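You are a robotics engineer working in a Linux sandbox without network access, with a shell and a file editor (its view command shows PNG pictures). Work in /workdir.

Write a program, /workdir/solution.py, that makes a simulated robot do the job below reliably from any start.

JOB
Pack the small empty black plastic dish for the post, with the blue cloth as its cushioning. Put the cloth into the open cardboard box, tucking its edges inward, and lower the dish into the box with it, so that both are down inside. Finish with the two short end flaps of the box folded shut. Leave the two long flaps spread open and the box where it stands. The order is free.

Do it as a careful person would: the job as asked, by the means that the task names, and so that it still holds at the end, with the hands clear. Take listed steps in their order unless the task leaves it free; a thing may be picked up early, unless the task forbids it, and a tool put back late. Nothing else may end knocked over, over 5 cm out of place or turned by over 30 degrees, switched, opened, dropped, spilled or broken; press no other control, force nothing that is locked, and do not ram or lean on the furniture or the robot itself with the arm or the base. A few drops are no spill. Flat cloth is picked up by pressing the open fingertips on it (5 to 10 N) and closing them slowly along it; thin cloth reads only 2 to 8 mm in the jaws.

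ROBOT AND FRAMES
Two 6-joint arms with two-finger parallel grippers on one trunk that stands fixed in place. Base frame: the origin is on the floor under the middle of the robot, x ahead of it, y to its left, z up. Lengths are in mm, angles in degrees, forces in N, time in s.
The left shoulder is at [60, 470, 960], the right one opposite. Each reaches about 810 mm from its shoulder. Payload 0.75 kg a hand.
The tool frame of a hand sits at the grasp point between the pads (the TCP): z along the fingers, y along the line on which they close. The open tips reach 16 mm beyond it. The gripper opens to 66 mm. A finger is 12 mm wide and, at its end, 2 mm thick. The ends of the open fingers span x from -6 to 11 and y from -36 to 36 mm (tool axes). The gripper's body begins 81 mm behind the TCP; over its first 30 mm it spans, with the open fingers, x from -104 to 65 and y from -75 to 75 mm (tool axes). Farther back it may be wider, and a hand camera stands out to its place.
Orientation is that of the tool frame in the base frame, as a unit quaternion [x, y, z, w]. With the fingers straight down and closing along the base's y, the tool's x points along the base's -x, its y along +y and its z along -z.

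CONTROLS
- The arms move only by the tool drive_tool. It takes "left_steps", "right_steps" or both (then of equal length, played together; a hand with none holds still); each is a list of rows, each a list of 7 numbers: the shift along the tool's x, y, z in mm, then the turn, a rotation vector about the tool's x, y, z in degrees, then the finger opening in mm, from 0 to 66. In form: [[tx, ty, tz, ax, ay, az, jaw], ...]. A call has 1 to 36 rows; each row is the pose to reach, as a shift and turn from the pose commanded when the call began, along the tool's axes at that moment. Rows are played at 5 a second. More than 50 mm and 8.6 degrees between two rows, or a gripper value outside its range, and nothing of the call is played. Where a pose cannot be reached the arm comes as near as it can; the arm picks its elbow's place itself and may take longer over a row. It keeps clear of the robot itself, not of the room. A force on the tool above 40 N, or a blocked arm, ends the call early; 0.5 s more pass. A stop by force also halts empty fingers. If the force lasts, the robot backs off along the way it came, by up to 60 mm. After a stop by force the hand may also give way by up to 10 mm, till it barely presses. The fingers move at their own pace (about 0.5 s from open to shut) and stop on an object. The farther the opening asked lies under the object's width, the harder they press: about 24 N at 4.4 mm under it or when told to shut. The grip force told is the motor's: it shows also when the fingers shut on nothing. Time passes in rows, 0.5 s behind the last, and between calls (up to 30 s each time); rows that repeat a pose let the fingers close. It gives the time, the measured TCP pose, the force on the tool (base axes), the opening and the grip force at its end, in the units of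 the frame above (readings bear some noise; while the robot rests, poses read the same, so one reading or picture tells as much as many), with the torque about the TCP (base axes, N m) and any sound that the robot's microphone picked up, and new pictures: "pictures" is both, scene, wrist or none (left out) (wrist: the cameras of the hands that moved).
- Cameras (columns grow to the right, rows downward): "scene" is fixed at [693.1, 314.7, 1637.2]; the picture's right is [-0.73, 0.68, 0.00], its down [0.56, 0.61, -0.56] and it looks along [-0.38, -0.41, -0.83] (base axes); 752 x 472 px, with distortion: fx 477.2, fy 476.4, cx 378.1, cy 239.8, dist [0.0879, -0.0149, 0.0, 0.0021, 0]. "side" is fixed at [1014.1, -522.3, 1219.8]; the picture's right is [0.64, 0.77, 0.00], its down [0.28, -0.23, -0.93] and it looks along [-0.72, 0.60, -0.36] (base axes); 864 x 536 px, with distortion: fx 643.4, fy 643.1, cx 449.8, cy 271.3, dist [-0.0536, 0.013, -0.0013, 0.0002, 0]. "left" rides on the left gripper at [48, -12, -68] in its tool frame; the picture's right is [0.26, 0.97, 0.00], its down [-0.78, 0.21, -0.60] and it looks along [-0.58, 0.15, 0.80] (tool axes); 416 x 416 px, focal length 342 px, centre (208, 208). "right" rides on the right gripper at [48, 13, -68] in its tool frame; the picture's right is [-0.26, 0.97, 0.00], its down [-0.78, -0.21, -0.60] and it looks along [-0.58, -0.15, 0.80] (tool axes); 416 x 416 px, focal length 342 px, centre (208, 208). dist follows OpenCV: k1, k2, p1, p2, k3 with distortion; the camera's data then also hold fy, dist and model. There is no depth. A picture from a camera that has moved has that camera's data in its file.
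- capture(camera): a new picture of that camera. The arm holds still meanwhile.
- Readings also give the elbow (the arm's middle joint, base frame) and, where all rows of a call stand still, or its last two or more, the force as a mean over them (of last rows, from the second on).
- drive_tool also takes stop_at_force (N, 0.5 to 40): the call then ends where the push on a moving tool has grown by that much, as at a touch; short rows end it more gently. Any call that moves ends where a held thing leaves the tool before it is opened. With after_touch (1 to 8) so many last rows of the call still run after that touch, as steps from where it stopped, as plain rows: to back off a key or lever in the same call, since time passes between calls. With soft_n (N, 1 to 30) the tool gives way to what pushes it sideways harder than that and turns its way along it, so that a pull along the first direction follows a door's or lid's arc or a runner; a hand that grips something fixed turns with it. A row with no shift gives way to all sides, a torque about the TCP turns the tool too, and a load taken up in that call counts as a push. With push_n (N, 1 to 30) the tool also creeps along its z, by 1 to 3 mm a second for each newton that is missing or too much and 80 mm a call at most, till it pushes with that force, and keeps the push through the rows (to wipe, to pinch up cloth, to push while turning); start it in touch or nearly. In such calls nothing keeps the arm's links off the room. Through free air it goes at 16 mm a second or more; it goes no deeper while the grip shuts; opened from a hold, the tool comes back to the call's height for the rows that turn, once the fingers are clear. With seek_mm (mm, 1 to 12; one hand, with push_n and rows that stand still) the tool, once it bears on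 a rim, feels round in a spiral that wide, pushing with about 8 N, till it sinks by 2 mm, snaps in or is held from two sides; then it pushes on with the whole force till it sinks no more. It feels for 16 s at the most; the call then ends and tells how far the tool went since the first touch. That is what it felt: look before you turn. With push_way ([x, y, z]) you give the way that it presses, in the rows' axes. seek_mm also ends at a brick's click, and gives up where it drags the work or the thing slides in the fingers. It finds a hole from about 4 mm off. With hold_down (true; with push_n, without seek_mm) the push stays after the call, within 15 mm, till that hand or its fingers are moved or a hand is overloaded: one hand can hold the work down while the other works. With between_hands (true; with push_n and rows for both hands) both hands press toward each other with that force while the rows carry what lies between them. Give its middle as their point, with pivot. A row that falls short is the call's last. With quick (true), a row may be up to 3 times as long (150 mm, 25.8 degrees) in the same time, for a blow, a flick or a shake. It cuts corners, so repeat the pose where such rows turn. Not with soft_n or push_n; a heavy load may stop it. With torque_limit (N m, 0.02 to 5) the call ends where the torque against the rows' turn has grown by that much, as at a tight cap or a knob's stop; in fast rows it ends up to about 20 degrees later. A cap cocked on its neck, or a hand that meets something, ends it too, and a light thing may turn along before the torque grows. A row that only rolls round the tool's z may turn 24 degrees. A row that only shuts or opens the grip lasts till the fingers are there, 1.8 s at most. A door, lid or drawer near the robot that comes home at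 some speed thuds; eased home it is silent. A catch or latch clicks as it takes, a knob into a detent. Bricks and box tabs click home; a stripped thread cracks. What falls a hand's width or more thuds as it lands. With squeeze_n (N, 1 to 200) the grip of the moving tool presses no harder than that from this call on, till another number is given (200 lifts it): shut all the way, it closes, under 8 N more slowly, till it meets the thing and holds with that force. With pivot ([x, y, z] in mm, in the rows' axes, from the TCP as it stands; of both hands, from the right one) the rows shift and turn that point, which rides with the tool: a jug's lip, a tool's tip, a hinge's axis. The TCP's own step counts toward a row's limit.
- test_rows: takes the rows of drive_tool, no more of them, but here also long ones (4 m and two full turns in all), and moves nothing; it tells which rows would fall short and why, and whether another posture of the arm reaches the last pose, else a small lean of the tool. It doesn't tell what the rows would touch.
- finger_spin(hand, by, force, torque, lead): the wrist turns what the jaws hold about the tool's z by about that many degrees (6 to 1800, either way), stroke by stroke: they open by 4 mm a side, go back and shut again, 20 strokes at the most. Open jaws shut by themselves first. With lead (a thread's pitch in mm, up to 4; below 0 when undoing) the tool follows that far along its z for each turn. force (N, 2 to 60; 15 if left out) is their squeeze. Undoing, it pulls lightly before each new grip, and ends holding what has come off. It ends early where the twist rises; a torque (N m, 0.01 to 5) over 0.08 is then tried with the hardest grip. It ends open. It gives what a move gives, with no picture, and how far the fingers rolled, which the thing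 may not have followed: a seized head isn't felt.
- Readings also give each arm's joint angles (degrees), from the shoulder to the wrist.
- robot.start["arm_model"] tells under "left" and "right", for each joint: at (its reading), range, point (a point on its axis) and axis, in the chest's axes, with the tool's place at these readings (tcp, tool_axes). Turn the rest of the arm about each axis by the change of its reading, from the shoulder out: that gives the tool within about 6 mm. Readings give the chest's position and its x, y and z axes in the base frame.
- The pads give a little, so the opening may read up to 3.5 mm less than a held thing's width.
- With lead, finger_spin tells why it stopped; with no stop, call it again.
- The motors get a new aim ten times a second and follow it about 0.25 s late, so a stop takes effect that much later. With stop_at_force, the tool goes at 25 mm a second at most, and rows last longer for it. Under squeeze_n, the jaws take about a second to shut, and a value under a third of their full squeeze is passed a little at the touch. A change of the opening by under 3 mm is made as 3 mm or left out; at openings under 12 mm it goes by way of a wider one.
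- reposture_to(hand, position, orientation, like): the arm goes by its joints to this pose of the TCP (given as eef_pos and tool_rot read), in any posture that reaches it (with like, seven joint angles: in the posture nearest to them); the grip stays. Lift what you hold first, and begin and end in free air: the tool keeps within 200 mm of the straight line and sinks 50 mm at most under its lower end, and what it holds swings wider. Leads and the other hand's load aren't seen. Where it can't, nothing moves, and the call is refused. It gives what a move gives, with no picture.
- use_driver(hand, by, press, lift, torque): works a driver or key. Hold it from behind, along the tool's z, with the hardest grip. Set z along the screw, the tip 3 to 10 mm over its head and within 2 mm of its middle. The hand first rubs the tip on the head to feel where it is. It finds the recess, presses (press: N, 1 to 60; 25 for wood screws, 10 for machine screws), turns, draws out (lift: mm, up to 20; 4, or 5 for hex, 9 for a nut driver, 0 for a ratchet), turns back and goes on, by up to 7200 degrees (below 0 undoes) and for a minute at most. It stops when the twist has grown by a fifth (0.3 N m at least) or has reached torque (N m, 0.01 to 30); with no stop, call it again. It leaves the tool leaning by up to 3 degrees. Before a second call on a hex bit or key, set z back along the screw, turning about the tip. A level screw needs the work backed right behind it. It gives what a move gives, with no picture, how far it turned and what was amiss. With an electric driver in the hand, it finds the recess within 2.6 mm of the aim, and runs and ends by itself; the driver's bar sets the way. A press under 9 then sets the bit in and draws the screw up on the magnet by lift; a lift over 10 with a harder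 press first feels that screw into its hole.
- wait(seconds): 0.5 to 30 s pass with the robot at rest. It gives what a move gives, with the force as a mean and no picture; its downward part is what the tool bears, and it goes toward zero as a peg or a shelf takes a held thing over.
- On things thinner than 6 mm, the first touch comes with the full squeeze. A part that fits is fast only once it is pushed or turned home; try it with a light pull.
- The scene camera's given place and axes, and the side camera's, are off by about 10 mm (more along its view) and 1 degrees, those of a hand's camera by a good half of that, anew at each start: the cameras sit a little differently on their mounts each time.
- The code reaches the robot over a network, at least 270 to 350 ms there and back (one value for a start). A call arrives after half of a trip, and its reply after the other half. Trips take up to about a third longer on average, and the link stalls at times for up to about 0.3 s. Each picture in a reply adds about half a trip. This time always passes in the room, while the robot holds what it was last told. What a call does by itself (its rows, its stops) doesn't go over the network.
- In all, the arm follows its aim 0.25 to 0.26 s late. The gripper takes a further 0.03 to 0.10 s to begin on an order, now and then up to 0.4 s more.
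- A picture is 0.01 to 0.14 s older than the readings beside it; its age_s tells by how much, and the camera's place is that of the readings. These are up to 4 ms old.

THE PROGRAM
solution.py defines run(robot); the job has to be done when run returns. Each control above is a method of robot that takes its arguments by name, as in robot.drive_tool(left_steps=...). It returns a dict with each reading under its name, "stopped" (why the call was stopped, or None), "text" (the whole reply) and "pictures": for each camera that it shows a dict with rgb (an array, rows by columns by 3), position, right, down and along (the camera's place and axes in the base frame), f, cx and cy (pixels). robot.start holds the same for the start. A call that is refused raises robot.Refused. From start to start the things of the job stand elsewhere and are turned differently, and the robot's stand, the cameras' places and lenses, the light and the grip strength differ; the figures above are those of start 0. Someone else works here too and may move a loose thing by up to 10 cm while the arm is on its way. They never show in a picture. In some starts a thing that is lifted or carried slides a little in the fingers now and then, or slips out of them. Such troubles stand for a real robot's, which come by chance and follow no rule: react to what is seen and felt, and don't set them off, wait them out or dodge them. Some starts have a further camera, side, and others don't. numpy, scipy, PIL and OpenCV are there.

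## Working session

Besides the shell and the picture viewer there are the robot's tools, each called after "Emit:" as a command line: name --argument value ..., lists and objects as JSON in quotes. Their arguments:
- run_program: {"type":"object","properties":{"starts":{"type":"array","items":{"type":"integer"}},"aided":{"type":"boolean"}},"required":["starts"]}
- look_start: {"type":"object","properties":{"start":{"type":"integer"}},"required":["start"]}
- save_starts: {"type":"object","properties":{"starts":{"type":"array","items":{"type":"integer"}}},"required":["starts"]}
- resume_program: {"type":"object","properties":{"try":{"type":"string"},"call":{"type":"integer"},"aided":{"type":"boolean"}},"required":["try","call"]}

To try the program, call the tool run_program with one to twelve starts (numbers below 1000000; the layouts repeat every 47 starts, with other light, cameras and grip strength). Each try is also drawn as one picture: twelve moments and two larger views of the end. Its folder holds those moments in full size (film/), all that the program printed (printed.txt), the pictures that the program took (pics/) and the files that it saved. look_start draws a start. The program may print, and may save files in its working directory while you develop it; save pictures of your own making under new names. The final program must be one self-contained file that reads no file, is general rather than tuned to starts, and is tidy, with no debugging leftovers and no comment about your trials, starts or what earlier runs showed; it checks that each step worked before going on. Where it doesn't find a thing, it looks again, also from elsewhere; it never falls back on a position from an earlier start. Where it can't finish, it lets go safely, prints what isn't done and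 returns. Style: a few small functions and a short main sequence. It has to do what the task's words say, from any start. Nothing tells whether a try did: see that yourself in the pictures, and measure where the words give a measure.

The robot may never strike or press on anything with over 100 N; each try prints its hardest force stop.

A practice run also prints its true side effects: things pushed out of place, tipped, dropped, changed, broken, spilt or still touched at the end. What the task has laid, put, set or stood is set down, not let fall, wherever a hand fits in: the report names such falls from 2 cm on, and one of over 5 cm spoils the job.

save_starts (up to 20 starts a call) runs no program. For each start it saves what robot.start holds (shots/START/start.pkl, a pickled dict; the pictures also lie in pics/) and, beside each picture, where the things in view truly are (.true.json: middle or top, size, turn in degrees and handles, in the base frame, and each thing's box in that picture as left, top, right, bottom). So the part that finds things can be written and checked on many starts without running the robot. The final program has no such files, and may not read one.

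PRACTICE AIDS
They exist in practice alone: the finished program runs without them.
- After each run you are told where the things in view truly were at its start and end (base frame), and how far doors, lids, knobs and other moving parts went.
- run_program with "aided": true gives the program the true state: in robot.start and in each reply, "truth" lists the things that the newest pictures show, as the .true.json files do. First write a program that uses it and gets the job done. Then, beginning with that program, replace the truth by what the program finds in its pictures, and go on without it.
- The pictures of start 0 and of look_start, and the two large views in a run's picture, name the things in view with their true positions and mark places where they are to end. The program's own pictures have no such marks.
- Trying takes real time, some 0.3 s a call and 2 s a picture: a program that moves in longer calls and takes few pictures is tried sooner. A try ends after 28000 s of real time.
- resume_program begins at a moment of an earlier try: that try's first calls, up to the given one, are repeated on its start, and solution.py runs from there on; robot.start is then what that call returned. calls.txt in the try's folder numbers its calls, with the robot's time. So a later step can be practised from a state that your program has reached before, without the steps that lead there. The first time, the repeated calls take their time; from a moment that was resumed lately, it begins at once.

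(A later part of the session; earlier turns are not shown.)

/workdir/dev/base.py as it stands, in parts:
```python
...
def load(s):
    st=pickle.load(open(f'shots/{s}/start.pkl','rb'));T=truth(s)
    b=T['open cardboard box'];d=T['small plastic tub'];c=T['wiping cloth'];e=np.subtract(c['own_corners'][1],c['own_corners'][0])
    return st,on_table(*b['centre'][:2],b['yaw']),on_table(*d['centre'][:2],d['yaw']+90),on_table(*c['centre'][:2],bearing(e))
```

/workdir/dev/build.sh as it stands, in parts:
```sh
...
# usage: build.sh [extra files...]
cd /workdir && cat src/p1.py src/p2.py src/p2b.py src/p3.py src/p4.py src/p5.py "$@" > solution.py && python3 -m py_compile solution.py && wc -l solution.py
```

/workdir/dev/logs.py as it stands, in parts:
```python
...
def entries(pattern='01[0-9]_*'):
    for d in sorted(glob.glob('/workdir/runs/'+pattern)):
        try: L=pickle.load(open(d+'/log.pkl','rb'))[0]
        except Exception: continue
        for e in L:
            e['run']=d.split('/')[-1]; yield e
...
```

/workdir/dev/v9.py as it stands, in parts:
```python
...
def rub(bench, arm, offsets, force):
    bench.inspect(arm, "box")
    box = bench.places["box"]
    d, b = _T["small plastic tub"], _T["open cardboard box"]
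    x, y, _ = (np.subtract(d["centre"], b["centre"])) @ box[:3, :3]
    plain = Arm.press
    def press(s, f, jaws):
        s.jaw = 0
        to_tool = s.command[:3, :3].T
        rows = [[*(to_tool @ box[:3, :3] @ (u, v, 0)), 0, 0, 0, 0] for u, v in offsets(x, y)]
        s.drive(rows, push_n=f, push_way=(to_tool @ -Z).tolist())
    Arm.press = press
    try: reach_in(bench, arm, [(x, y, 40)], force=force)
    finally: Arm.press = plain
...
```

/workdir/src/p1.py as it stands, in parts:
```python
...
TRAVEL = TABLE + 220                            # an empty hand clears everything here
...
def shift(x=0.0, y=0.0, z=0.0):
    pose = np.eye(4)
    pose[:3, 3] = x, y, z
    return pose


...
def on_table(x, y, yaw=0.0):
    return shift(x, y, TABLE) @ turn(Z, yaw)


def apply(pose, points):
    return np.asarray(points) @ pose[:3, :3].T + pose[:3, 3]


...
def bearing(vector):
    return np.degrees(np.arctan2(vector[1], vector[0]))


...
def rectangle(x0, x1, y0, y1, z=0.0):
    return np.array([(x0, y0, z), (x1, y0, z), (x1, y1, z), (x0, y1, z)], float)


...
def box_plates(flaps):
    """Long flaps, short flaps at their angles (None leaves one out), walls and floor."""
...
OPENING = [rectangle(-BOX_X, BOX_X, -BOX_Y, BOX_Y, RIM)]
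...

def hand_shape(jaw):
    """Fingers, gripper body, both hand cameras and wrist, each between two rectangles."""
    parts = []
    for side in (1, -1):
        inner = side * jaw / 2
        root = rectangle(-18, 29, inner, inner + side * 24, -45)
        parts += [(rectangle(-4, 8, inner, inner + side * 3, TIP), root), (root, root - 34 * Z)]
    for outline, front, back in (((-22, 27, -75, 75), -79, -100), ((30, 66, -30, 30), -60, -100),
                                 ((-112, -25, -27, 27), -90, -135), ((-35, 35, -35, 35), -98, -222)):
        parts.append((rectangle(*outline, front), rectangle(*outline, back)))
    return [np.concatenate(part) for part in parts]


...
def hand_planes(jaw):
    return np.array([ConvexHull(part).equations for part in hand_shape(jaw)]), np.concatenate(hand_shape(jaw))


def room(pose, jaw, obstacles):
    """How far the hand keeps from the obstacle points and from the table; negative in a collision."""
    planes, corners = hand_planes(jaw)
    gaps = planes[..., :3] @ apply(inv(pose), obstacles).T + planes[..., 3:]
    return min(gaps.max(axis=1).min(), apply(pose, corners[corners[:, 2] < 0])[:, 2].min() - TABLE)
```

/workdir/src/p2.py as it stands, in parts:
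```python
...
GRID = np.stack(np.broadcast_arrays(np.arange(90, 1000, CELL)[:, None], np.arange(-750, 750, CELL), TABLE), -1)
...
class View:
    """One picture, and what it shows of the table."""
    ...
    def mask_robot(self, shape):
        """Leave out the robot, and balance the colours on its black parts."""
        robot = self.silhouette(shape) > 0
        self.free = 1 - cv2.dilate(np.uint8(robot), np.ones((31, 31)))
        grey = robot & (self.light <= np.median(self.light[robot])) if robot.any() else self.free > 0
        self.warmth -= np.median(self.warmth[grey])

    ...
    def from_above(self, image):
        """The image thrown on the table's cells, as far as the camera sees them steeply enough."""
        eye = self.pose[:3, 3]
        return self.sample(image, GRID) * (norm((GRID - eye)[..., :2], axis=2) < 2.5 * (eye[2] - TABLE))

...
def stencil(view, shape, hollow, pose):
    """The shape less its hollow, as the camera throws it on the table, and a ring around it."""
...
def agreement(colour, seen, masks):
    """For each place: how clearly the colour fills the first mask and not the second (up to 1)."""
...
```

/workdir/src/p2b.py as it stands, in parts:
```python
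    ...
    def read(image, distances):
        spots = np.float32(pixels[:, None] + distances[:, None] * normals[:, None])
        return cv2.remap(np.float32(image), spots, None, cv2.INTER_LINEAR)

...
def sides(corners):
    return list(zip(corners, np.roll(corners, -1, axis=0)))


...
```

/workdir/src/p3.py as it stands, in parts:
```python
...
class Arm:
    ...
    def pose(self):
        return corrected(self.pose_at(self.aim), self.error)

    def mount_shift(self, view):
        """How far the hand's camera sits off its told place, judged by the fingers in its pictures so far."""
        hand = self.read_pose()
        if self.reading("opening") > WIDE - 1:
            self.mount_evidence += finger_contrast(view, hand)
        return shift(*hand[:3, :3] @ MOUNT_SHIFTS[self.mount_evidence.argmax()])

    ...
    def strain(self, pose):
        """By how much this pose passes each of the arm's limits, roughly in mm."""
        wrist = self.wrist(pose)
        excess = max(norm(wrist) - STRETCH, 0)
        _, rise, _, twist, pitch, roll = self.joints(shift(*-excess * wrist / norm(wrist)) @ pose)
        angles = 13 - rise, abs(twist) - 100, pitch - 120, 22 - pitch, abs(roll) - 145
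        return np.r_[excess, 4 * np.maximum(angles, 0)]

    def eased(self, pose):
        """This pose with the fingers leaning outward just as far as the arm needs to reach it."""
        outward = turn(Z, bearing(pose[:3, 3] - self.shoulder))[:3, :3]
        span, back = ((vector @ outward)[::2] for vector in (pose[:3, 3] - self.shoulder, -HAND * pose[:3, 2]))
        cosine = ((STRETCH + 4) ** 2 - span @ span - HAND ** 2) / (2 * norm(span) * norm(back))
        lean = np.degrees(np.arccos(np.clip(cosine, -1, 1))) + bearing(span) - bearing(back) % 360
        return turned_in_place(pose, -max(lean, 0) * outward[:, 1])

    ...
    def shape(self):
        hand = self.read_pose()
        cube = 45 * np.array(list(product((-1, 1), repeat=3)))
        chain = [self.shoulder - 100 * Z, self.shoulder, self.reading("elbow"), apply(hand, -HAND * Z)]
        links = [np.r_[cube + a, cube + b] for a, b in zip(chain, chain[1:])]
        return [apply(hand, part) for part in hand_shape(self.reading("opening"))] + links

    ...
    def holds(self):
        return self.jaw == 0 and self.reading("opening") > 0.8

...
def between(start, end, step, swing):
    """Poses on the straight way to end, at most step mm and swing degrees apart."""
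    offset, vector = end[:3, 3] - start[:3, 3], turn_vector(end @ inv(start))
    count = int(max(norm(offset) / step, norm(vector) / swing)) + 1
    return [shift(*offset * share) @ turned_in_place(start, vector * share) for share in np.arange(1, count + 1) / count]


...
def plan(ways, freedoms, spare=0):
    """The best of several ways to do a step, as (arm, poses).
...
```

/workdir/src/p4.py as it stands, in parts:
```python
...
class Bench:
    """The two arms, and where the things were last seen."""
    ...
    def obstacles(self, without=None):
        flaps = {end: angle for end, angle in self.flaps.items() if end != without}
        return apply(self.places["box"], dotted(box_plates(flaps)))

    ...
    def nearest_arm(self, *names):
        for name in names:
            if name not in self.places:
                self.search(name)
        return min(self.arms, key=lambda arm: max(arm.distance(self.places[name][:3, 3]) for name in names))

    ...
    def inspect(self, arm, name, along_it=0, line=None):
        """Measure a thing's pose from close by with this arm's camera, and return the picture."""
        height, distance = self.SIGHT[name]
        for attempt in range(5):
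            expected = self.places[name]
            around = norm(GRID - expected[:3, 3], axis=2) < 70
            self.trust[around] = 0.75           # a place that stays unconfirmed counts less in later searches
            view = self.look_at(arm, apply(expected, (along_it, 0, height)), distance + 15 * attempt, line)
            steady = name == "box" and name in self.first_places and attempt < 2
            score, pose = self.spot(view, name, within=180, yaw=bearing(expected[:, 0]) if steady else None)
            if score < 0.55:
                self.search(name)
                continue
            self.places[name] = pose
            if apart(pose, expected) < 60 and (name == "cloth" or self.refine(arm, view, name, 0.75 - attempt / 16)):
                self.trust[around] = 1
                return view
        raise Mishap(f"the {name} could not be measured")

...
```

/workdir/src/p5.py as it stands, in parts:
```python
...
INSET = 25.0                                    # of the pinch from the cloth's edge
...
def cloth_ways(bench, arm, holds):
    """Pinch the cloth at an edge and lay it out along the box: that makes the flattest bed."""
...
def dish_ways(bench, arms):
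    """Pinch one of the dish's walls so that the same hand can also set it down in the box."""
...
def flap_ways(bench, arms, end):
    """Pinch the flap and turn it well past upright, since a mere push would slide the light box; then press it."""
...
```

```bash
cd /workdir; python3 dev/tl.py runs/026_*
```

```text
026_start114 start None
    #21r:travel b(0,0,0) f-30/-30 c832
    #41r:travel b(0,0,0) f-31/-30 d(-6,-6) top847 t2 c805
    #47r:travel b(0,0,0) f-31/-30 d(-8,-8) top845 t3 c804
    #53r:travel b(1,0,0) f-31/-30 d(-2,12) top864 t23 c809
    #59r:travel b(1,0,0) f-31/-30 d(5,11) top861 t22 c808
    #65r:travel b(-23,18,-2) f-31/-30 d(6,11) top858 t24 c811
026_start117 start None
    #22r:travel b(0,0,0) f-30/-30 c838
    #71r:travel b(-1,0,0) f-30/-30 d(-1,15) top843 t5 c828
    #77r:travel b(-1,0,0) f-30/-30 d(0,13) top845 t10 c824
    #83r:travel b(-6,2,-3) f-30/-30 d(5,13) top844 t15 c820
    #89r:travel b(-6,2,-3) f-30/-30 d(1,6) top843 t13 c819
    #95r:travel b(-15,10,-8) f-30/-30/-79/-80 d(-1,14) top846 t18 c821
026_start121 start None
    #22r:travel b(0,0,0) f-30/-30 c834
    #52r:travel b(0,0,0) f-30/-30 d(-11,-3) top840 t4 c833
    #58r:travel b(0,0,0) f-30/-30 d(-12,-2) top839 t6 c832
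    #64r:travel b(9,13,1) f-30/-30 d(-13,-4) top840 t10 c828
    !!#70 r cross<travel t=194/627 at=[ 343. -105. 1074.] err=[  89.6   55.5 -133. ] F=[-2. -3.  4.] jaw=19.1/0.1 STOP stopped in row 3 (right hand): the fo  stopped in row 3 (right hand): the force on the tool passed its limit at 40 N (
    #71r:travel b(9,13,1) f-30/-30 d(-5,-2) top837 t6 c828
    #77r:travel b(8,40,-1) f-30/-30/-80/-79 d(-8,-5) top838 t10 c827
026_start135 start None
    #21l:travel b(0,0,0) f-30/-30 c840
    #49l:travel b(0,0,0) f-30/-30 d(1,-9) top856 t17 c823
    #55l:travel b(0,0,0) f-30/-30 d(-1,-10) top852 t14 c823
    #61l:travel b(16,-12,-1) f-30/-30 d(-5,-5) top849 t22 c808
    #67l:travel b(6,-31,-3) f-30/-30 d(-17,-4) top850 t22 c808
    #73l:travel b(22,-43,-4) f-30/-30/-79/-80 d(-11,-3) top856 t31 c809
026_start138 start None
    #21r:travel b(0,0,-1) f-30/-30 c841
    #41r:travel b(0,0,0) f-30/-30 d(10,4) top864 t22 c816
    #47r:travel b(0,0,0) f-30/-30 d(9,7) top859 t22 c813
    #53r:travel b(-16,13,-3) f-30/-30 d(2,12) top854 t40 c823
    #59r:travel b(-58,-11,-2) f-31/-30 d(-37,12) top847 t36 c821
    #93r:travel b(-71,5,7) f-31/-30 d(-37,10) top849 t36 c822
026_start145 start None
    #22r:travel b(0,0,0) f-30/-30 c839
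    #42r:travel b(0,1,0) f-30/-30 d(15,-12) top859 t22 c838
    #47r:travel b(0,1,0) f-30/-30 d(5,-12) top851 t16 c838
    #53r:travel b(0,1,0) f-30/-30 d(9,-12) top860 t26 c838
    #59r:travel b(11,-23,2) f-30/-30 d(10,-11) top857 t27 c834
    #65r:travel b(12,-33,2) f-30/-30 d(0,-12) top848 t25 c821
    #71r:travel b(26,-59,6) f-30/-29/-79/-80 d(1,-12) top848 t33 c822
026_start147 start None
    #22r:travel b(0,0,0) f-30/-30 c835
    #42r:travel b(0,0,0) f-30/-30 d(-16,9) top855 t12 c825
    #47r:travel b(0,0,0) f-30/-30 d(-1,11) top855 t11 c823
    #53r:travel b(0,0,0) f-30/-30 d(-3,13) top853 t14 c819
    #59r:travel b(-2,2,0) f-30/-30 d(-8,12) top852 t19 c820
    #65r:travel b(6,18,0) f-30/-30 d(16,12) top848 t20 c820
    #71r:travel b(1,40,3) f-30/-30 d(17,11) top848 t26 c820
026_start75 start None
    #22r:travel b(0,0,0) f-30/-30 c835
    #40r:travel b(7,-11,0) f-31/-80 d(-2,-10) top860 t18 c815
    #46r:travel b(7,-11,0) f-31/-80 d(-4,-9) top850 t14 c814
    #52r:travel b(21,-15,1) f-31/-80 d(-9,13) top843 t14 c815
    #58r:travel b(44,-5,2) f-30/-80 d(-23,14) top835 t12 c822
    #64r:travel b(64,-10,2) f-30/-80 d(-29,14) top834 t12 c823
```

```bash
cd /workdir; grep -v '^\s*$' runs/026_start75/printed.txt | sed -n '/^#22/,/^#41/p' | cut -c1-230; echo; grep -v '^\s*$' runs/026_start117/printed.txt | sed -n '/^#22/,/^#66/p' | grep -v TRUE | cut -c1-150
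```

```text
#22 r cross<travel t=75/339 at=[ 256. -211. 1071.] err=[0.7 0.5 1.4] F=[10. 12.  5.] jaw=65.7/0.0 
   match 023_right 9x4 score=0.83 at=[ 338.4 -153. ] yaw=60
   fit 023_right at=[ 337.1 -153.5] yaw=60.5 error=[0.  1.7 5.8] mount=[-8.8  5.   6.2] [0.96, 0.66, 0.67, 0.41, 0.45] share=0.96 
      TRUE box [331.0, -153.0, 804.0] 61.0 0 flaps [-30.1, -30.1, -80.0, -80.0] ('dish', [508.0, 43.0, 780.0], '[257.2 -59.8  19. ]', 76.0, 0, [761.0, 799.0]) ('cloth', '[ 10.3 -10.3  29. ]', 835.0, '[[-6, -22, 9], [35, 39, 12], [
   overhang None
   in box 0.1 (np.float64(-19.90731399747793), np.float64(1.8455233291298865))
#24 r cross<travel t=78/342 at=[ 256. -211. 1073.] err=[-0.1 -0.6 -0.5] F=[6. 8. 2.] jaw=65.7/0.0 
   match 025_right 9x4 score=0.85 at=[ 336.  -153.6] yaw=60
   fit 025_right at=[ 337.6 -154.4] yaw=60.5 error=[-0.1  1.5  5.7] mount=[-8.8  5.   6.2] [0.93, 0.66, 0.68, 0.36, 0.36] share=0.93 
      TRUE box [331.0, -153.0, 804.0] 61.0 0 flaps [-30.1, -30.1, -80.0, -80.0] ('dish', [508.0, 43.0, 780.0], '[257.2 -59.8  19. ]', 76.0, 0, [761.0, 799.0]) ('cloth', '[ 10.3 -10.3  29. ]', 835.0, '[[-6, -22, 9], [35, 39, 12], [
   in box 0.15 None
   match 026_scene 1x40 score=0.80 at=[504.  39.] yaw=137
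   plan right {'pinch': '[546.  -0. 794.] 30', 'seated': '[ 359. -110.  829.] 18'}
#27 r cross<travel t=84/350 at=[ 256. -212. 1073.] err=[-1.3 -0.4 -0.5] F=[4. 7. 1.] jaw=65.7/0.0 
   match 028_right 9x4 score=0.85 at=[ 336.1 -156. ] yaw=60
   fit 028_right at=[ 337.7 -154.5] yaw=60.5 error=[0.2 1.6 5.6] mount=[-8.8  5.   6.2] [0.92, 0.67, 0.63, 0.35, 0.39] share=0.92 
      TRUE box [331.0, -153.0, 804.0] 61.0 0 flaps [-30.1, -30.1, -80.0, -80.0] ('dish', [508.0, 43.0, 780.0], '[257.2 -59.8  19. ]', 76.0, 0, [761.0, 799.0]) ('cloth', '[ 10.3 -10.3  29. ]', 835.0, '[[-6, -22, 9], [35, 39, 12], [
#29 r cross<travel t=88/355 at=[429. -20. 951.] err=[0.8 2.9 1. ] F=[-18. -23.  -7.] jaw=65.7/0.1 
   match 030_right 1x40 score=0.83 at=[504.  48.] yaw=134
   fit 030_right at=[506.6  47.1] yaw=137.4 error=[0.2 1.6 5.6] mount=[-8.8  5.   6.2] [0.7, 0.68, 0.65, 0.89, 0.53] share=0.89 
      TRUE box [331.0, -153.0, 804.0] 61.0 0 flaps [-30.1, -30.1, -80.0, -80.0] ('dish', [508.0, 43.0, 780.0], '[257.2 -59.8  19. ]', 76.0, 0, [761.0, 799.0]) ('cloth', '[ 10.3 -10.3  29. ]', 835.0, '[[-6, -22, 9], [35, 39, 12], [
   plan right {'pinch': '[483.  21. 794.] 19', 'seated': '[ 318. -143.  826.] 6'}
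#31 r cross<travel t=95/365 at=[475.   4. 846.] err=[-0.6 -2.2  1.3] F=[6. 6. 6.] jaw=65.7/0.0 
   match 032_right 1x40 score=0.70 at=[501.  45.] yaw=137
#33 r move<lower_dish t=98/377 at=[477.  19. 794.] err=[0.4 0.4 0.4] F=[-17. -20.   5.] jaw=43.9/0.0 
#34 r grip<lower_dish t=100/385 at=[477.  19. 794.] err=[0.8 1.5 0.6] F=[-17. -21.   4.] jaw=1.7/33.4 
#35 r move<lower_dish t=102/392 at=[477.  19. 829.] err=[0.4 1.8 1. ] F=[ -4.  -4. -10.] jaw=1.7/33.2 
#36 r cross<travel t=106/398 at=[ 318. -143.  950.] err=[-1.   1.1 -1.9] F=[11. 14. -0.] jaw=1.7/32.9 
#37 r move<lower_dish t=108/414 at=[ 318. -143.  825.] err=[0.8 1.  6.1] F=[ 2.  4. 11.] jaw=1.9/32.8 
#38 r grip<release t=110/421 at=[ 318. -143.  825.] err=[-0.5 -1.6  0.7] F=[2. 3. 6.] jaw=14.1/0.1 
#39 r move<release t=112/428 at=[ 318. -147.  925.] err=[ 2.3 -0.4  1.3] F=[-2. -1. -9.] jaw=14.1/0.2 
#40 r cross<travel t=115/430 at=[ 256. -212. 1073.] err=[3.2 1.6 1.7] F=[ -1.  -1. -10.] jaw=65.5/0.1 
   match 041_right 9x4 score=0.77 at=[ 344.4 -168. ] yaw=60
   fit 041_right at=[ 343.6 -166.5] yaw=60.7 error=[1.1 1.7 5.8] mount=[-8.8  5.   6.2] [0.88, 0.57, 0.63, 0.41, 0.39] share=0.88 
      TRUE box [338.0, -164.0, 804.0] 61.0 0 flaps [-30.7, -80.0, -80.0, -80.0] ('dish', [346.0, -171.0, 820.0], '[ -2.2 -10.4  59. ]', -9.0, 18, [779.0, 860.0]) ('cloth', '[15.1 -8.8 24. ]', 815.0, '[[-8, -21, 9], [41, 39, 9], [7
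   in box 0.15 (np.float64(-1.4738341046635814), np.float64(-8.544677821288715))
   plan right {}
#42 r cross<travel t=118/434 at=[ 350. -172.  932.] err=[-3.4 -3.8  1.3] F=[2. 2. 7.] jaw=0.0/23.5 
#43 r move<reach_in t=121/437 at=[ 350. -172.  830.] err=[ 1.2  0.7 -2. ] F=[4. 4. 6.] jaw=0.0/23.5 
   TEXT ["right joints allow a turn about the tool's z of: [170.0, -180.0]"]
#44 r press<reach_in t=124/459 at=[ 350. -172.  830.] err=[  2.1   2.6 -24.5] F=[ 1.  2. 16.] jaw=0.0/23.7 
#45 r cross<travel t=126/468 at=[ 350. -172.  932.] err=[-1.9 -1.  -8.8] F=[ 4.  5. -6.] jaw=0.0/23.5 
#46 r cross<travel t=128/470 at=[ 260. -222. 1072.] err=[0.5 0.8 1.5] F=[ -1.  -1. -10.] jaw=65.9/0.1 
   match 047_right 9x4 score=0.79 at=[ 342. -168.] yaw=61
   fit 047_right at=[ 342.4 -166.1] yaw=60.7 error=[2.2 1.9 6.2] mount=[-8.8  5.   6.2] [0.85, 0.58, 0.6, 0.38, 0.4] share=0.85 
      TRUE box [338.0, -164.0, 804.0] 61.0 0 flaps [-30.8, -80.0, -80.0, -80.0] ('dish', [344.0, -172.0, 815.0], '[-4.1 -9.1 54. ]', -6.0, 14, [779.0, 850.0]) ('cloth', '[15.1 -8.8 23. ]', 814.0, '[[-8, -21, 9], [43, 41, 10], [73,
   plan right {}
#48 r cross<travel t=132/474 at=[ 348. -174.  931.] err=[-1.6 -3.2 -0.2] F=[3. 4. 7.] jaw=0.0/25.3 
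#49 r move<reach_in t=135/477 at=[ 348. -174.  821.] err=[ 0.8 -1.3  0.8] F=[3. 3. 6.] jaw=0.0/25.0 
   TEXT ["right joints allow a turn about the tool's z of: [160.0, -180.0]"]
#50 r press<reach_in t=142/561 at=[ 348. -174.  821.] err=[ -1.1   3.7 -20.1] F=[ 8.  4. 11.] jaw=0.0/25.1 
#51 r cross<travel t=144/569 at=[ 348. -174.  931.] err=[-4.9  2.4 -2.8] F=[-2. -1. -9.] jaw=0.0/25.4 
#52 r cross<travel t=146/571 at=[ 259. -222. 1071.] err=[ 2.3 -0.3 -0.2] F=[  2.  -1. -10.] jaw=65.7/0.0 
   match 053_right 9x4 score=0.76 at=[ 354.  -168.7] yaw=61
   fit 053_right at=[ 356.6 -169.8] yaw=61.6 error=[1.6 1.9 6.1] mount=[-8.8  5.   6.2] [0.87, 0.58, 0.63, 0.33, 0.85] share=0.87 
      TRUE box [352.0, -168.0, 804.0] 62.0 0 flaps [-30.7, -79.9, -79.8, -80.0] ('dish', [336.0, -170.0, 808.0], '[-9.3 13.2 47. ]', -2.0, 14, [772.0, 843.0]) ('cloth', '[16.3 -9.4 22. ]', 815.0, '[[-7, -24, 9], [45, 42, 9], [75, 
   plan right {}
#54 r cross<travel t=150/575 at=[ 341. -172.  931.] err=[-3.1 -3.1  0.6] F=[3. 3. 7.] jaw=0.0/25.4 
#55 r move<reach_in t=153/579 at=[ 341. -172.  821.] err=[ 0.7  1.8 -0.2] F=[3. 4. 6.] jaw=0.0/25.2 
   TEXT ["right joints allow a turn about the tool's z of: [170.0, -170.0]"]
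#56 r press<reach_in t=160/643 at=[ 341. -172.  821.] err=[ 16.5   0.4 -26.6] F=[-14. -16.  19.] jaw=0.0/25.7 
#57 r cross<travel t=162/651 at=[ 341. -172.  931.] err=[ 0.5  2.9 -7.8] F=[10. 10. -2.] jaw=0.0/26.2 
#58 r cross<travel t=164/653 at=[ 272. -223. 1071.] err=[-0.3  2.5  1. ] F=[ -0.  -2. -10.] jaw=65.9/0.1 
   match 059_right 9x4 score=0.78 at=[ 378.  -161.9] yaw=62
   fit 059_right at=[ 378.3 -162.3] yaw=62.8 error=[1.7 1.7 6.1] mount=[-8.8  5.   6.2] [0.79, 0.65, 0.62, 0.34, 0.39] share=0.79 
      TRUE box [375.0, -158.0, 804.0] 63.0 0 flaps [-30.4, -79.9, -79.9, -79.8] ('dish', [352.0, -172.0, 802.0], '[-22.9  14.1  41. ]', -1.0, 12, [768.0, 835.0]) ('cloth', '[ 26.9 -11.   24. ]', 822.0, '[[4, -28, 10], [58, 40, 9],
   plan right {}
#60 r cross<travel t=168/657 at=[ 356. -176.  931.] err=[-0.9 -2.8  0.8] F=[2. 4. 6.] jaw=0.0/25.7 
#61 r move<reach_in t=171/660 at=[ 356. -176.  821.] err=[ 1.6 -0.4  1.4] F=[3. 4. 6.] jaw=0.0/25.7 
   TEXT ["right joints allow a turn about the tool's z of: [160.0, -180.0]"]
#62 r press<reach_in t=178/700 at=[ 356. -176.  821.] err=[ 18.5  -7.7 -26. ] F=[12.  8.  9.] jaw=0.0/25.5 
#63 r cross<travel t=180/705 at=[ 356. -176.  931.] err=[-2.9  0.5 -1.7] F=[13. 13. -2.] jaw=0.0/25.4 
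#64 r cross<travel t=183/707 at=[ 292. -213. 1071.] err=[-1.3  2.1  1.7] F=[ 1.  0. -8.] jaw=65.9/0.1 
   match 065_right 9x4 score=0.79 at=[ 396. -165.] yaw=63
   fit 065_right at=[ 399.  -166.2] yaw=62.8 error=[0.8 1.9 5.7] mount=[-8.8  5.   6.2] [0.77, 0.55, 0.65, 0.29, 0.53] share=0.77 
      TRUE box [395.0, -163.0, 804.0] 63.0 0 flaps [-30.0, -79.8, -79.9, -79.9] ('dish', [369.0, -182.0, 801.0], '[-28.7  14.5  40. ]', -1.0, 12, [767.0, 834.0]) ('cloth', '[ 26.9 -11.   24. ]', 823.0, '[[4, -28, 9], [57, 40, 9], 
#66 r cross<travel t=186/711 at=[ 280. -410. 1089.] err=[-0.3  0.4  2.1] F=[10.  6.  6.] jaw=65.9/0.1 
Packed.

#22 r cross<travel t=64/303 at=[ 273. -184. 1071.] err=[-0.2 -2.2 -1.9] F=[ 8. 13.  4.] jaw=66.1/0.1 
   match 023_right 9x4 score=0.85 at=[ 354. -126.] yaw=-106
   fit 023_right at=[ 355.  -126.5] yaw=-106.2 error=[ 2.1  0.4 -0.2] mount=[  7.5   5.  -16.2] [0.9, 0.63, 0.69, 0.42, 0.41] share=0.90 
   overhang None
   in box 0.1 (np.float64(17.99755276843071), np.float64(-5.689813398592841))
#24 r cross<travel t=67/307 at=[ 274. -185. 1071.] err=[-1.1 -2.6 -1.6] F=[4. 8. 1.] jaw=66.1/0.1 
   match 025_right 9x4 score=0.84 at=[ 354.1 -126. ] yaw=-106
   fit 025_right at=[ 355.2 -126.4] yaw=-106.1 error=[ 2.2  0.4 -0.3] mount=[  7.5   5.  -16.2] [0.9, 0.64, 0.71, 0.47, 0.47] share=0.90 
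   in box 0.15 None
   match 026_scene 1x40 score=0.84 at=[543.  107.9] yaw=57
   plan left {'pinch': '[574. 156. 794.] 18', 'seated': '[364. -76. 829.] 21'}
#27 r cross<travel t=73/315 at=[ 280. -410. 1088.] err=[-0.5  1.5 -1.6] F=[10.  4.  5.] jaw=66.1/0.0 
#28 l cross<travel t=77/319 at=[ 275.  -16. 1052.] err=[-0.8  2.8  1.4] F=[-11.  24. -12.] jaw=66.1/0.2 
   match 029_left 9x4 score=0.54 at=[348.5 -92. ] yaw=-106
   match 030_scene 9x4 score=0.60 at=[ 378.3 -105.3] yaw=77
#31 l cross<travel t=83/327 at=[ 280.  410. 1090.] err=[ 0.1 -1.  -3. ] F=[11. -5.  7.] jaw=66.1/0.1 
   match 032_scene 9x4 score=0.60 at=[ 378.3 -105.3] yaw=77
#33 l cross<travel t=87/332 at=[ 361.  256. 1138.] err=[0.7 0.  5.4] F=[-13.  11. -14.] jaw=66.1/0.1 
   match 034_left 9x4 score=0.25 at=[338.1 111. ] yaw=-173
#35 l cross<travel t=91/337 at=[ 280.  410. 1090.] err=[-1.7  0.  -3.5] F=[12. -5.  8.] jaw=66.1/0.0 
#36 r cross<travel t=93/339 at=[ 361. -256. 1136.] err=[0.7 0.9 4.9] F=[-13. -10. -14.] jaw=66.1/0.0 
   match 037_right 9x4 score=0.50 at=[ 340.1 -180.2] yaw=-106
#38 r cross<travel t=97/344 at=[ 280. -410. 1088.] err=[-1.1 -1.7 -1.5] F=[10.  5.  9.] jaw=66.1/0.0 
#39 l cross<travel t=100/347 at=[ 242.  148. 1138.] err=[2.6 0.4 4.2] F=[ -8.  15. -14.] jaw=66.1/0.1 
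   match 040_left 9x4 score=0.57 at=[344.8 -57.8] yaw=77
#41 l cross<travel t=105/353 at=[ 280.  410. 1090.] err=[-0.1  1.7 -3. ] F=[10. -4.  7.] jaw=66.1/0.0 
#42 r cross<travel t=108/355 at=[ 242. -148. 1136.] err=[2.5 0.7 1.6] F=[ -8. -13. -12.] jaw=66.1/0.0 
   match 043_right 9x4 score=0.64 at=[ 354.5 -128.1] yaw=-106
#44 r cross<travel t=112/361 at=[ 280. -410. 1088.] err=[-3.6  4.8  1.5] F=[9. 5. 8.] jaw=66.1/0.0 
#45 l cross<travel t=114/363 at=[ 424.  403. 1138.] err=[ 3.4 -0.8  2.6] F=[-17.   3. -13.] jaw=66.1/0.1 
   match 046_left 9x4 score=0.06 at=[355.2 354.2] yaw=115
#47 l cross<travel t=118/368 at=[ 280.  410. 1090.] err=[-1.4 -0.8  2.1] F=[11. -1.  8.] jaw=66.1/0.1 
#48 r cross<travel t=120/370 at=[ 424. -403. 1136.] err=[ 1.4 -3.4 -1. ] F=[-16.  -3. -12.] jaw=66.1/0.0 
   match 049_right 9x4 score=0.29 at=[ 465.  -557.9] yaw=-46
#50 r cross<travel t=124/375 at=[ 280. -410. 1088.] err=[-1.9 -1.4  0.3] F=[12.  2.  8.] jaw=66.1/0.1 
#51 l cross<travel t=127/377 at=[ 418.  563. 1138.] err=[-2.  -1.5  1.7] F=[-15.  -6. -13.] jaw=66.1/0.1 
   match 052_left 9x4 score=0.00 at=[  90. -750.] yaw=-26
#53 l cross<travel t=132/384 at=[ 280.  410. 1090.] err=[-1.6  0.  -2.8] F=[12. -2.  8.] jaw=66.1/0.0 
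#54 r cross<travel t=134/386 at=[ 418. -563. 1136.] err=[4.  1.3 2.8] F=[-14.   4. -11.] jaw=66.1/0.1 
   match 055_right 9x4 score=0.37 at=[ 550.4 -475.1] yaw=131
#56 r cross<travel t=139/391 at=[ 280. -410. 1088.] err=[-4.5  0.2  3.4] F=[11.  2.  8.] jaw=66.1/0.0 
#57 l cross<travel t=142/394 at=[ 269.  -10. 1064.] err=[3.2 2.1 2.3] F=[-10.  25. -13.] jaw=66.1/0.0 
   match 058_left 9x4 score=0.56 at=[344.8 -87.7] yaw=-106
   fit 058_left at=[362.6 -98.4] yaw=-101.2 error=[ 1.4 -1.3 -3.2] mount=[-1.2  0.   3.8] [0.93, 0.56, 0.57, 0.42, 0.33] share=0.93 
#59 l cross<travel t=146/399 at=[479. 133. 961.] err=[ 0.5 -3.7 -2.3] F=[-26.  20.  -8.] jaw=66.1/0.1 
   match 060_left 1x40 score=0.83 at=[525. 105.] yaw=63
   fit 060_left at=[526.4 102.4] yaw=60.7 error=[ 2.8 -1.3 -3.2] mount=[-1.2  0.   3.8] [0.9, 0.88, 0.9, 0.88, 0.9] share=0.90 
   plan left {'pinch': '[555. 153. 794.] 16', 'seated': '[366. -48. 830.] 17'}
#61 l cross<travel t=152/406 at=[548. 167. 844.] err=[-3.4  1.1 -0.3] F=[ 4. -3.  6.] jaw=66.1/0.1 
   match 062_left 1x40 score=0.66 at=[528.   98.9] yaw=61
#63 l move<lower_dish t=155/409 at=[556. 149. 791.] err=[ 2.9  1.1 -0.4] F=[-21.  14.   3.] jaw=44.2/0.0 
#64 l grip<lower_dish t=156/411 at=[556. 149. 791.] err=[ 4.7 -0.8 -0.3] F=[-24.  13.   3.] jaw=1.7/32.5 
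#65 l move<lower_dish t=158/413 at=[559. 164. 826.] err=[ 2.1 -1.6 -1. ] F=[ 24. -14.  -6.] jaw=1.7/32.5 
#66 l cross<travel t=162/418 at=[366. -48. 953.] err=[ 2.9 -0.  -0.3] F=[-14.  31.  -7.] jaw=1.7/32.9 
```

```bash
cd /workdir; ls runs/026_start75/film runs/026_start75/pics | head -60 | tr '\n' ' '; cat dev/mont.py; python3 - <<'E'
import cv2,glob,numpy as np
fs=sorted(glob.glob('runs/026_start75/film/*'))[4:8]
ims=[cv2.resize(cv2.imread(f),(560,352)) for f in fs]
for f,i in zip(fs,ims): cv2.putText(i,f.split('/')[-1],(5,20),0,0.6,(0,0,255),2)
p=[cv2.resize(cv2.imread(f),(352,352)) for f in glob.glob('runs/026_start75/pics/032_right.png')+glob.glob('runs/026_start117/pics/029_left.png')]
print(len(p))
cv2.imwrite('dev/m.png',np.vstack([np.hstack(ims[:2]+p[:1]),np.hstack(ims[2:]+p[1:])]))
E
```

```text
runs/026_start75/film: 00_0s.png 01_8s.png 02_16s.png 03_55s.png 04_69s.png 05_80s.png 06_95s.png 07_109s.png 08_121s.png 09_150s.png 10_171s.png 11_186s.png  runs/026_start75/pics: 000_left.json 000_left.png 000_right.json 000_right.png 000_scene.json 000_scene.png 000_side.json 000_side.png 001_scene.json 001_scene.png 005_right.json 005_right.png 006_scene.json 006_scene.png 008_right.json 008_right.png 010_right.json 010_right.png 031_right.json 031_right.png 033_right.json 033_right.png 034_scene.json 034_scene.png 036_right.json 036_right.png 039_right.json 039_right.png 042_right.json 042_right.png 054_right.json 054_right.png 062_right.json 062_right.png 069_right.json 069_right.png 077_right.json 077_right.png 085_right.json 085_right.png import sys,cv2,numpy as np
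def mont(files,out,cols=3,w=None,labels=None):
    ims=[cv2.imread(f) if isinstance(f,str) else f for f in files]
    if w is None: w=ims[0].shape[1]
    ims=[cv2.resize(i,(w,int(i.shape[0]*w/i.shape[1])),interpolation=cv2.INTER_AREA) for i in ims]
    h=max(i.shape[0] for i in ims)
    rows=(len(ims)+cols-1)//cols
    M=np.zeros((rows*h,cols*w,3),np.uint8)
    for k,i in enumerate(ims):
        i=i.copy()
        t=labels[k] if labels else (files[k][-28:] if isinstance(files[k],str) else str(k))
        cv2.putText(i,str(t),(3,14),0,0.45,(0,0,255),1)
        M[(k//cols)*h:(k//cols)*h+i.shape[0],(k%cols)*w:(k%cols+1)*w]=i
    cv2.imwrite(out,M)
if __name__=='__main__':
    mont(sys.argv[4:],sys.argv[1],int(sys.argv[2]),int(sys.argv[3]))
0
```

```bash
cd /workdir; ls runs/026_start117/pics | grep png | tr '\n' ' '; python3 dev/mont.py dev/m.png 3 500 runs/026_start75/film/05_80s.png runs/026_start75/film/06_95s.png runs/026_start75/film/07_109s.png runs/026_start75/pics/042_right.png $(ls runs/026_start117/pics/*_left.png | sed -n 2p) runs/026_start117/pics/000_scene.png
```

```text
000_left.png 000_right.png 000_scene.png 000_side.png 001_scene.png 005_right.png 006_scene.png 008_right.png 011_right.png 031_right.png 034_right.png 035_scene.png 039_left.png 040_scene.png 042_scene.png 044_left.png 048_right.png 052_left.png 056_right.png 060_left.png 064_right.png 068_left.png 072_right.png 076_left.png 078_left.png 081_left.png 093_right.png 100_right.png 108_right.png 115_right.png 122_right.png 
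```

View /workdir/dev/m.png

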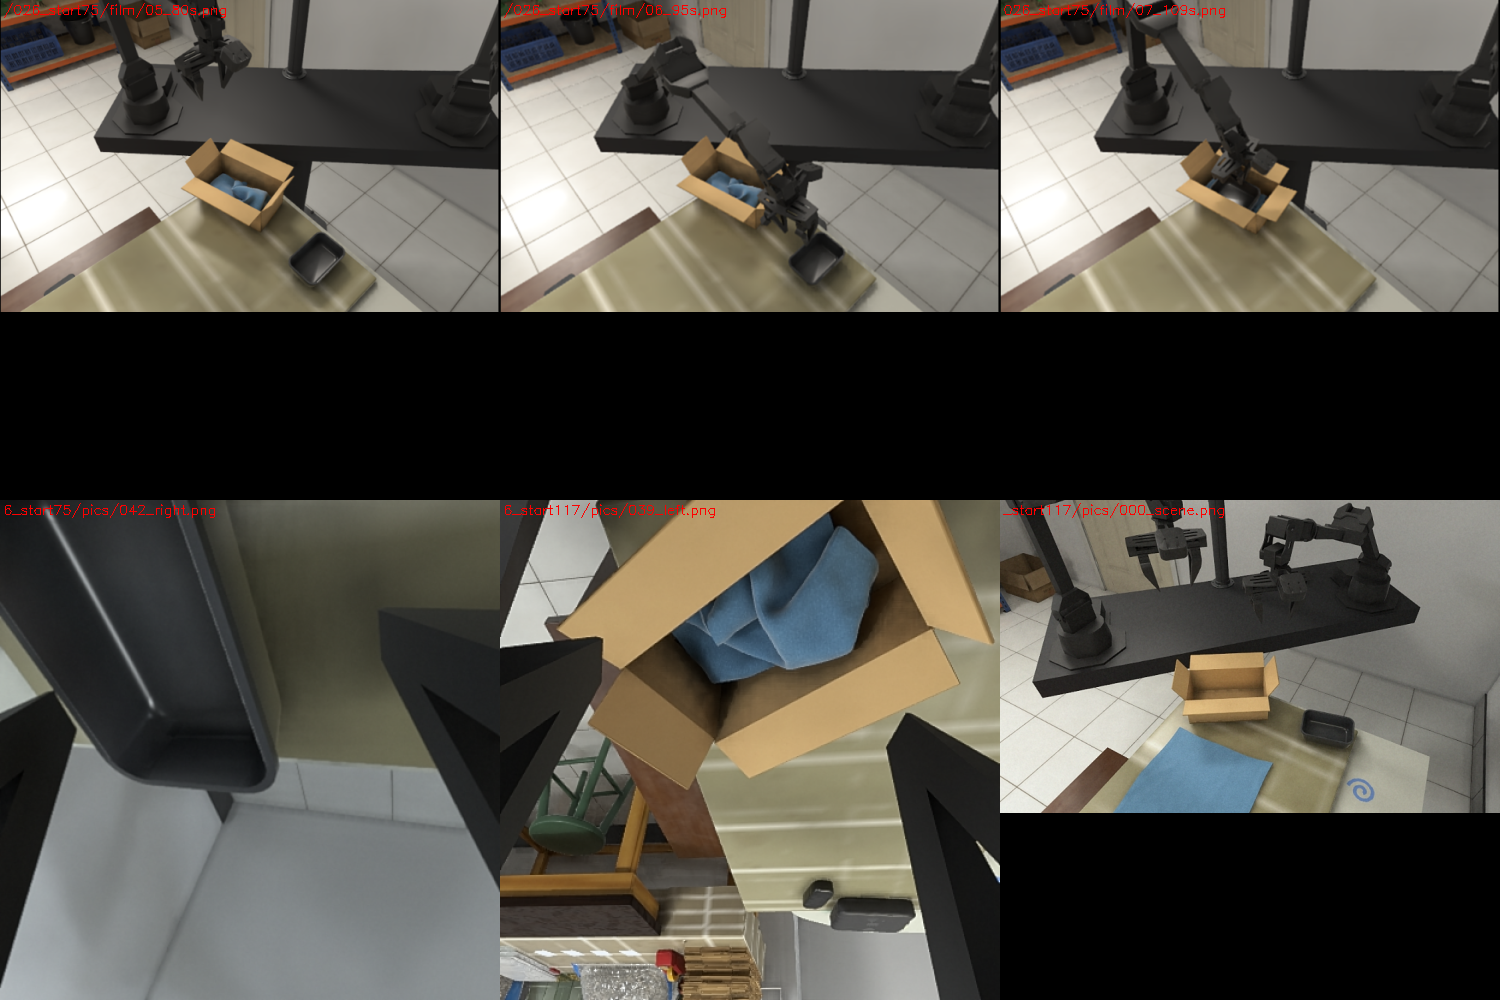

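```bash
cd /workdir; cat > dev/t36.py <<'E'
import sys,glob,pickle,numpy as np
src=''.join(open(f'/workdir/src/{n}.py').read() for n in ('p1','p2','p2b','p3','p4','p5')); exec(src)
np.set_printoptions(precision=1,suppress=True,linewidth=200)
class R: pass
def bench_for(box,dish):
    r=R(); r.start=pickle.load(open(glob.glob('/workdir/shots/*/start.pkl')[0],'rb')); b=Bench(r)
    b.places={'box':box,'dish':dish}; b.first_places=dict(b.places); return b
def report(b,arms):
    arm,p=plan(dish_ways(b,arms),7); ob=b.obstacles()
    rooms={k:round(room(v,44 if k in('above','pinch') else 14,ob)) for k,v in p.items()}
    path=min(room(q,44,ob) for q in between(p['above'],p['pinch'],8,5))
    up=min(room(q,66,ob) for q in between(p['above'],arm.eased(shift(z=951-p['above'][2,3])@p['above']),8,5))
    return arm.side,rooms,round(path),round(up),p['pinch'][:3,3],round(np.degrees(np.arccos(-p['pinch'][2,2]))),max(arm.strain(v).max() for v in p.values()).round()
if __name__=='__main__':
    b=bench_for(on_table(337.7,-154.5,60.5),on_table(506.6,47.1,137.4))
    print(report(b,b.arms[1:])); print(report(b,b.arms[:1])); print(report(b,b.arms))
E
python3 dev/t36.py; ls shots | wc -l
```

```text
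('right', {'above': 7, 'pinch': 6, 'over': 21, 'seated': 10}, -10, -2, array([482.6,  21. , 794. ]), 20, np.float64(1.0))
('left', {'above': 19, 'pinch': 11, 'over': 37, 'seated': 9}, 11, 26, array([464.3,  86. , 794. ]), 15, np.float64(4.0))
('left', {'above': 19, 'pinch': 11, 'over': 37, 'seated': 9}, 11, 26, array([464.3,  86. , 794. ]), 15, np.float64(4.0))
60
```

```bash
cd /workdir; cat > dev/t37.py <<'E'
import sys,glob,pickle,json,numpy as np
src=''.join(open(f'/workdir/src/{n}.py').read() for n in ('p1','p2','p2b','p3','p4','p5')); exec(src)
np.set_printoptions(precision=2,suppress=True,linewidth=200)
ramps=[(0.25,0.2),(0.25,0.3),(0.25,0.4),(0.3,0.3),(0.2,0.5)]
def scores(v,pose,flaps):
    seen=v.from_above(v.free); st=stencil(v,box_plates(flaps),OPENING,pose); near=norm(GRID-pose[:3,3],axis=2)<40
    return [ (agreement(v.from_above(np.clip((v.warmth-a)/b,0,1)),seen,st)*near).max() for a,b in ramps]
out=[]
for d in sorted(glob.glob('/workdir/runs/02[3-6]_*')):
    L,J=pickle.load(open(d+'/log.pkl','rb')); done=set()
    for e in L:
        side=e['tag'].split('_')[1]
        if not e['box'] or not e['ok'] or side in done: continue
        done.add(side)
        v=View(e['pic']); v.pose=e['pose0']; v.mask_robot(e['shape']); v.pose=e['cam']
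        out.append((d[-12:]+e['tag'],scores(v,e['fit'],e['flaps'])))
a=np.array([o[1] for o in out]); print(len(a)); print(np.percentile(a,[0,5,25,50],axis=0))
for o in sorted(out,key=lambda o:min(o[1]))[:8]: print(o[0],np.array(o[1]))
out=[]
class R: pass
for f in sorted(glob.glob('/workdir/shots/*/start.pkl')):
    r=R(); r.start=pickle.load(open(f,'rb')); b=Bench(r)
    v=View(r.start['pictures']['scene']); v.mask_robot([p for e in b.arms for p in e.shape()])
    tj=json.load(open(glob.glob(f.replace('start.pkl','pics/*scene.true.json'))[0]))
    things=tj if isinstance(tj,list) else next(x for x in tj.values() if isinstance(x,list))
    t=[t for t in things if t['name']=='open cardboard box']
    if t: out.append((f[-14:-10],scores(v,on_table(*t[0]['centre'][:2],t[0]['yaw']),b.flaps)))
a=np.array([o[1] for o in out]); print(len(a)); print(np.percentile(a,[0,5,25,50],axis=0))
for o in sorted(out,key=lambda o:min(o[1]))[:8]: print(o[0],np.array(o[1]))
E
python3 dev/t37.py
```

```text
Traceback (most recent call last):
  File "/workdir/dev/t37.py", line 13, in <module>
    if not e['box'] or not e['ok'] or side in done: continue
                           ~^^^^^^
KeyError: 'ok'
```

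```bash
cd /workdir; sed -i "s/not e\['ok'\]/not e.get('ok')/" dev/t37.py; python3 dev/t37.py
```

```text
60
[[0.72 0.67 0.63 0.63 0.62]
 [0.81 0.76 0.71 0.7  0.7 ]
 [0.83 0.78 0.73 0.74 0.71]
 [0.84 0.8  0.75 0.75 0.74]]
024_start117029_left [0.72 0.67 0.63 0.63 0.62]
026_start117058_left [0.74 0.71 0.67 0.67 0.65]
025_start165004_left [0.81 0.74 0.69 0.67 0.69]
025_start150029_left [0.83 0.77 0.71 0.7  0.7 ]
025_start172028_left [0.8  0.77 0.72 0.73 0.7 ]
024_start148028_left [0.83 0.78 0.73 0.74 0.7 ]
025_start146028_left [0.81 0.77 0.72 0.73 0.7 ]
025_start184028_left [0.83 0.78 0.72 0.72 0.71]
60
[[0.63 0.63 0.58 0.58 0.56]
 [0.68 0.64 0.6  0.61 0.59]
 [0.73 0.72 0.67 0.69 0.64]
 [0.79 0.77 0.72 0.74 0.7 ]]
s/49 [0.63 0.63 0.58 0.6  0.56]
ts/4 [0.65 0.64 0.59 0.61 0.57]
ts/0 [0.68 0.63 0.59 0.6  0.58]
s/16 [0.72 0.66 0.6  0.58 0.6 ]
s/27 [0.66 0.66 0.61 0.64 0.59]
s/18 [0.68 0.64 0.6  0.61 0.59]
s/47 [0.71 0.69 0.62 0.65 0.6 ]
s/10 [0.71 0.7  0.63 0.67 0.6 ]
```

```bash
cd /workdir; python3 - <<'E'
import re
p='src/p1.py'; s=open(p).read()
s=s.replace('''def hand_shape(jaw):
    """Fingers, gripper body, both hand cameras and wrist, each between two rectangles."""''','''def hand_shape(jaw, trail=0):
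    """Fingers, gripper body, both hand cameras and wrist, perhaps with a trail of the space they came through."""''')
s=s.replace("rectangle(*outline, back)))","rectangle(*outline, back - trail)))")
s=s.replace('''    return np.array([ConvexHull(part).equations for part in hand_shape(jaw)]), np.concatenate(hand_shape(jaw))
''','''    parts = hand_shape(jaw, trail=100)
    return np.array([ConvexHull(part).equations for part in parts]), np.concatenate(parts)
''')
open(p,'w').write(s)
p='src/p4.py'; s=open(p).read()
s=s.replace("            if score < 0.55:\n","            if score < (0.4 if name == \"box\" else 0.55):\n")
open(p,'w').write(s)
E
cat > dev/t38.py <<'E'
import sys,glob,pickle,json,numpy as np
SRC=sys.argv[1]
src=''.join(open(f'/workdir/{SRC}/{n}.py').read() for n in ('p1','p2','p2b','p3','p4','p5')); exec(src)
np.set_printoptions(precision=1,suppress=True,linewidth=200)
class R: pass
def true_room(pose,jaw,ob):
    parts=hand_shape(jaw); planes=_P.setdefault(jaw,None)
    if planes is None: planes=_P[jaw]=np.array([ConvexHull(p).equations for p in parts])
    return (planes[...,:3]@apply(inv(pose),ob).T+planes[...,3:]).max(axis=1).min()
_P={}
def swept(poses,jaw,ob): return min(true_room(q,jaw,ob) for a,b in zip(poses,poses[1:]) for q in between(a,b,8,5))
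def up(arm,p,h): return arm.eased(shift(z=max(0,h-p[2,3]))@p)
rows=[]
rng=np.random.default_rng(0)
for d in sorted(glob.glob('/workdir/runs/02[1-6]_*')):
    L,J=pickle.load(open(d+'/log.pkl','rb'))
    T=next((e['truth'] for e in L if all(k in e['truth'] for k in('open cardboard box','small plastic tub','wiping cloth'))),None)
    if T is None: continue
    bx,di,cl=T['open cardboard box'],T['small plastic tub'],T['wiping cloth']
    if cl['lies_open']<0.9: continue
    r=R(); r.start=pickle.load(open('/workdir/shots/0/start.pkl','rb')); b=Bench(r)
    b.places={'box':on_table(*bx['centre'][:2],bx['yaw']),'dish':on_table(*di['centre'][:2],di['yaw']+90),'cloth':on_table(*cl['centre'][:2])}; b.first_places=dict(b.places)
    ob=b.obstacles()
    arm,p=plan(dish_ways(b,b.arms),7)
    row=[swept([up(arm,p['above'],951),p['above'],p['pinch'],shift(z=35)@p['pinch']],44,ob),swept([p['over'],p['seated']],14,ob),max(arm.strain(v).max() for v in p.values())]
    arm=b.nearest_arm('box','cloth'); c=np.array(cl['own_corners'])[:,:2]; holds=[]
    for a_,b_ in sides(c):
        o=(a_+b_)/2-c.mean(0); pt=(a_+b_)/2-INSET*o/norm(o); holds.append((on_table(*pt,bearing(o)),norm(c-pt,axis=1).max()))
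    _,p=plan(cloth_ways(b,arm,holds),5)
    row+=[swept([up(arm,p['pinch'],TRAVEL),shift(z=70)@p['pinch'],p['pinch']],66,ob),max(arm.strain(v).max() for v in p.values()),np.degrees(np.arccos(-p['pinch'][2,2]))]
    fl=[]
    for end in (0,180):
        arm,p=plan(flap_ways(b,b.arms,end),4,spare=18); o2=b.obstacles(without=end)
        fl.append((swept([up(arm,p['above'],TRAVEL),p['above'],p['astride']],66,o2),max(arm.strain(v).max() for v in p.values()))); b.flaps[end]=90
    row+=[min(f[0] for f in fl),max(f[1] for f in fl)]
    rows.append(row)
    if min(row[0],row[1],row[3],row[6])<5 or max(row[2],row[4],row[7])>12: print(d[-12:],np.array(row))
a=np.array(rows); print(len(a),'dish pick room, seat room, strain | cloth room, strain, lean | flap room, strain'); print(np.percentile(a,[0,5,50,95,100],axis=0))
E
(python3 dev/t38.py src_bak_025 > /tmp/a.txt 2>&1 &) ; python3 dev/t38.py src > /tmp/b.txt 2>&1; sleep 8; cat /tmp/a.txt; echo; cat /tmp/b.txt
```

```text
/021_start65 [ 1.8 10.   0.2 42.   4.   7.7 14.4  0.1]
/021_start73 [97.6  4.8  4.  39.   4.   4.9 15.3  0. ]
022_start112 [ 1.8 10.   0.2 42.   4.   7.7 14.4  0.1]
68 dish pick room, seat room, strain | cloth room, strain, lean | flap room, strain
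[[  1.8   4.8   0.   11.4   0.    0.   11.6   0. ]
 [  9.7   7.5   0.   12.    0.    0.   11.7   0. ]
 [ 52.7  10.5   1.7  46.6   4.    3.1  14.1   0. ]
 [118.1  11.2   4.   76.4   4.   10.   15.9   4. ]
 [149.4  12.2   4.   90.9   4.   37.2  16.    4. ]]

68 dish pick room, seat room, strain | cloth room, strain, lean | flap room, strain
[[  5.7   5.    0.   11.4   0.    0.   11.6   0. ]
 [ 10.    7.5   0.   12.    0.    0.   11.7   0. ]
 [ 51.9  10.6   4.   46.6   4.    3.1  14.1   0. ]
 [118.1  11.2   4.   76.4   4.   10.   15.9   4. ]
 [149.4  18.2   4.   90.9   4.   37.2  16.    4. ]]
```

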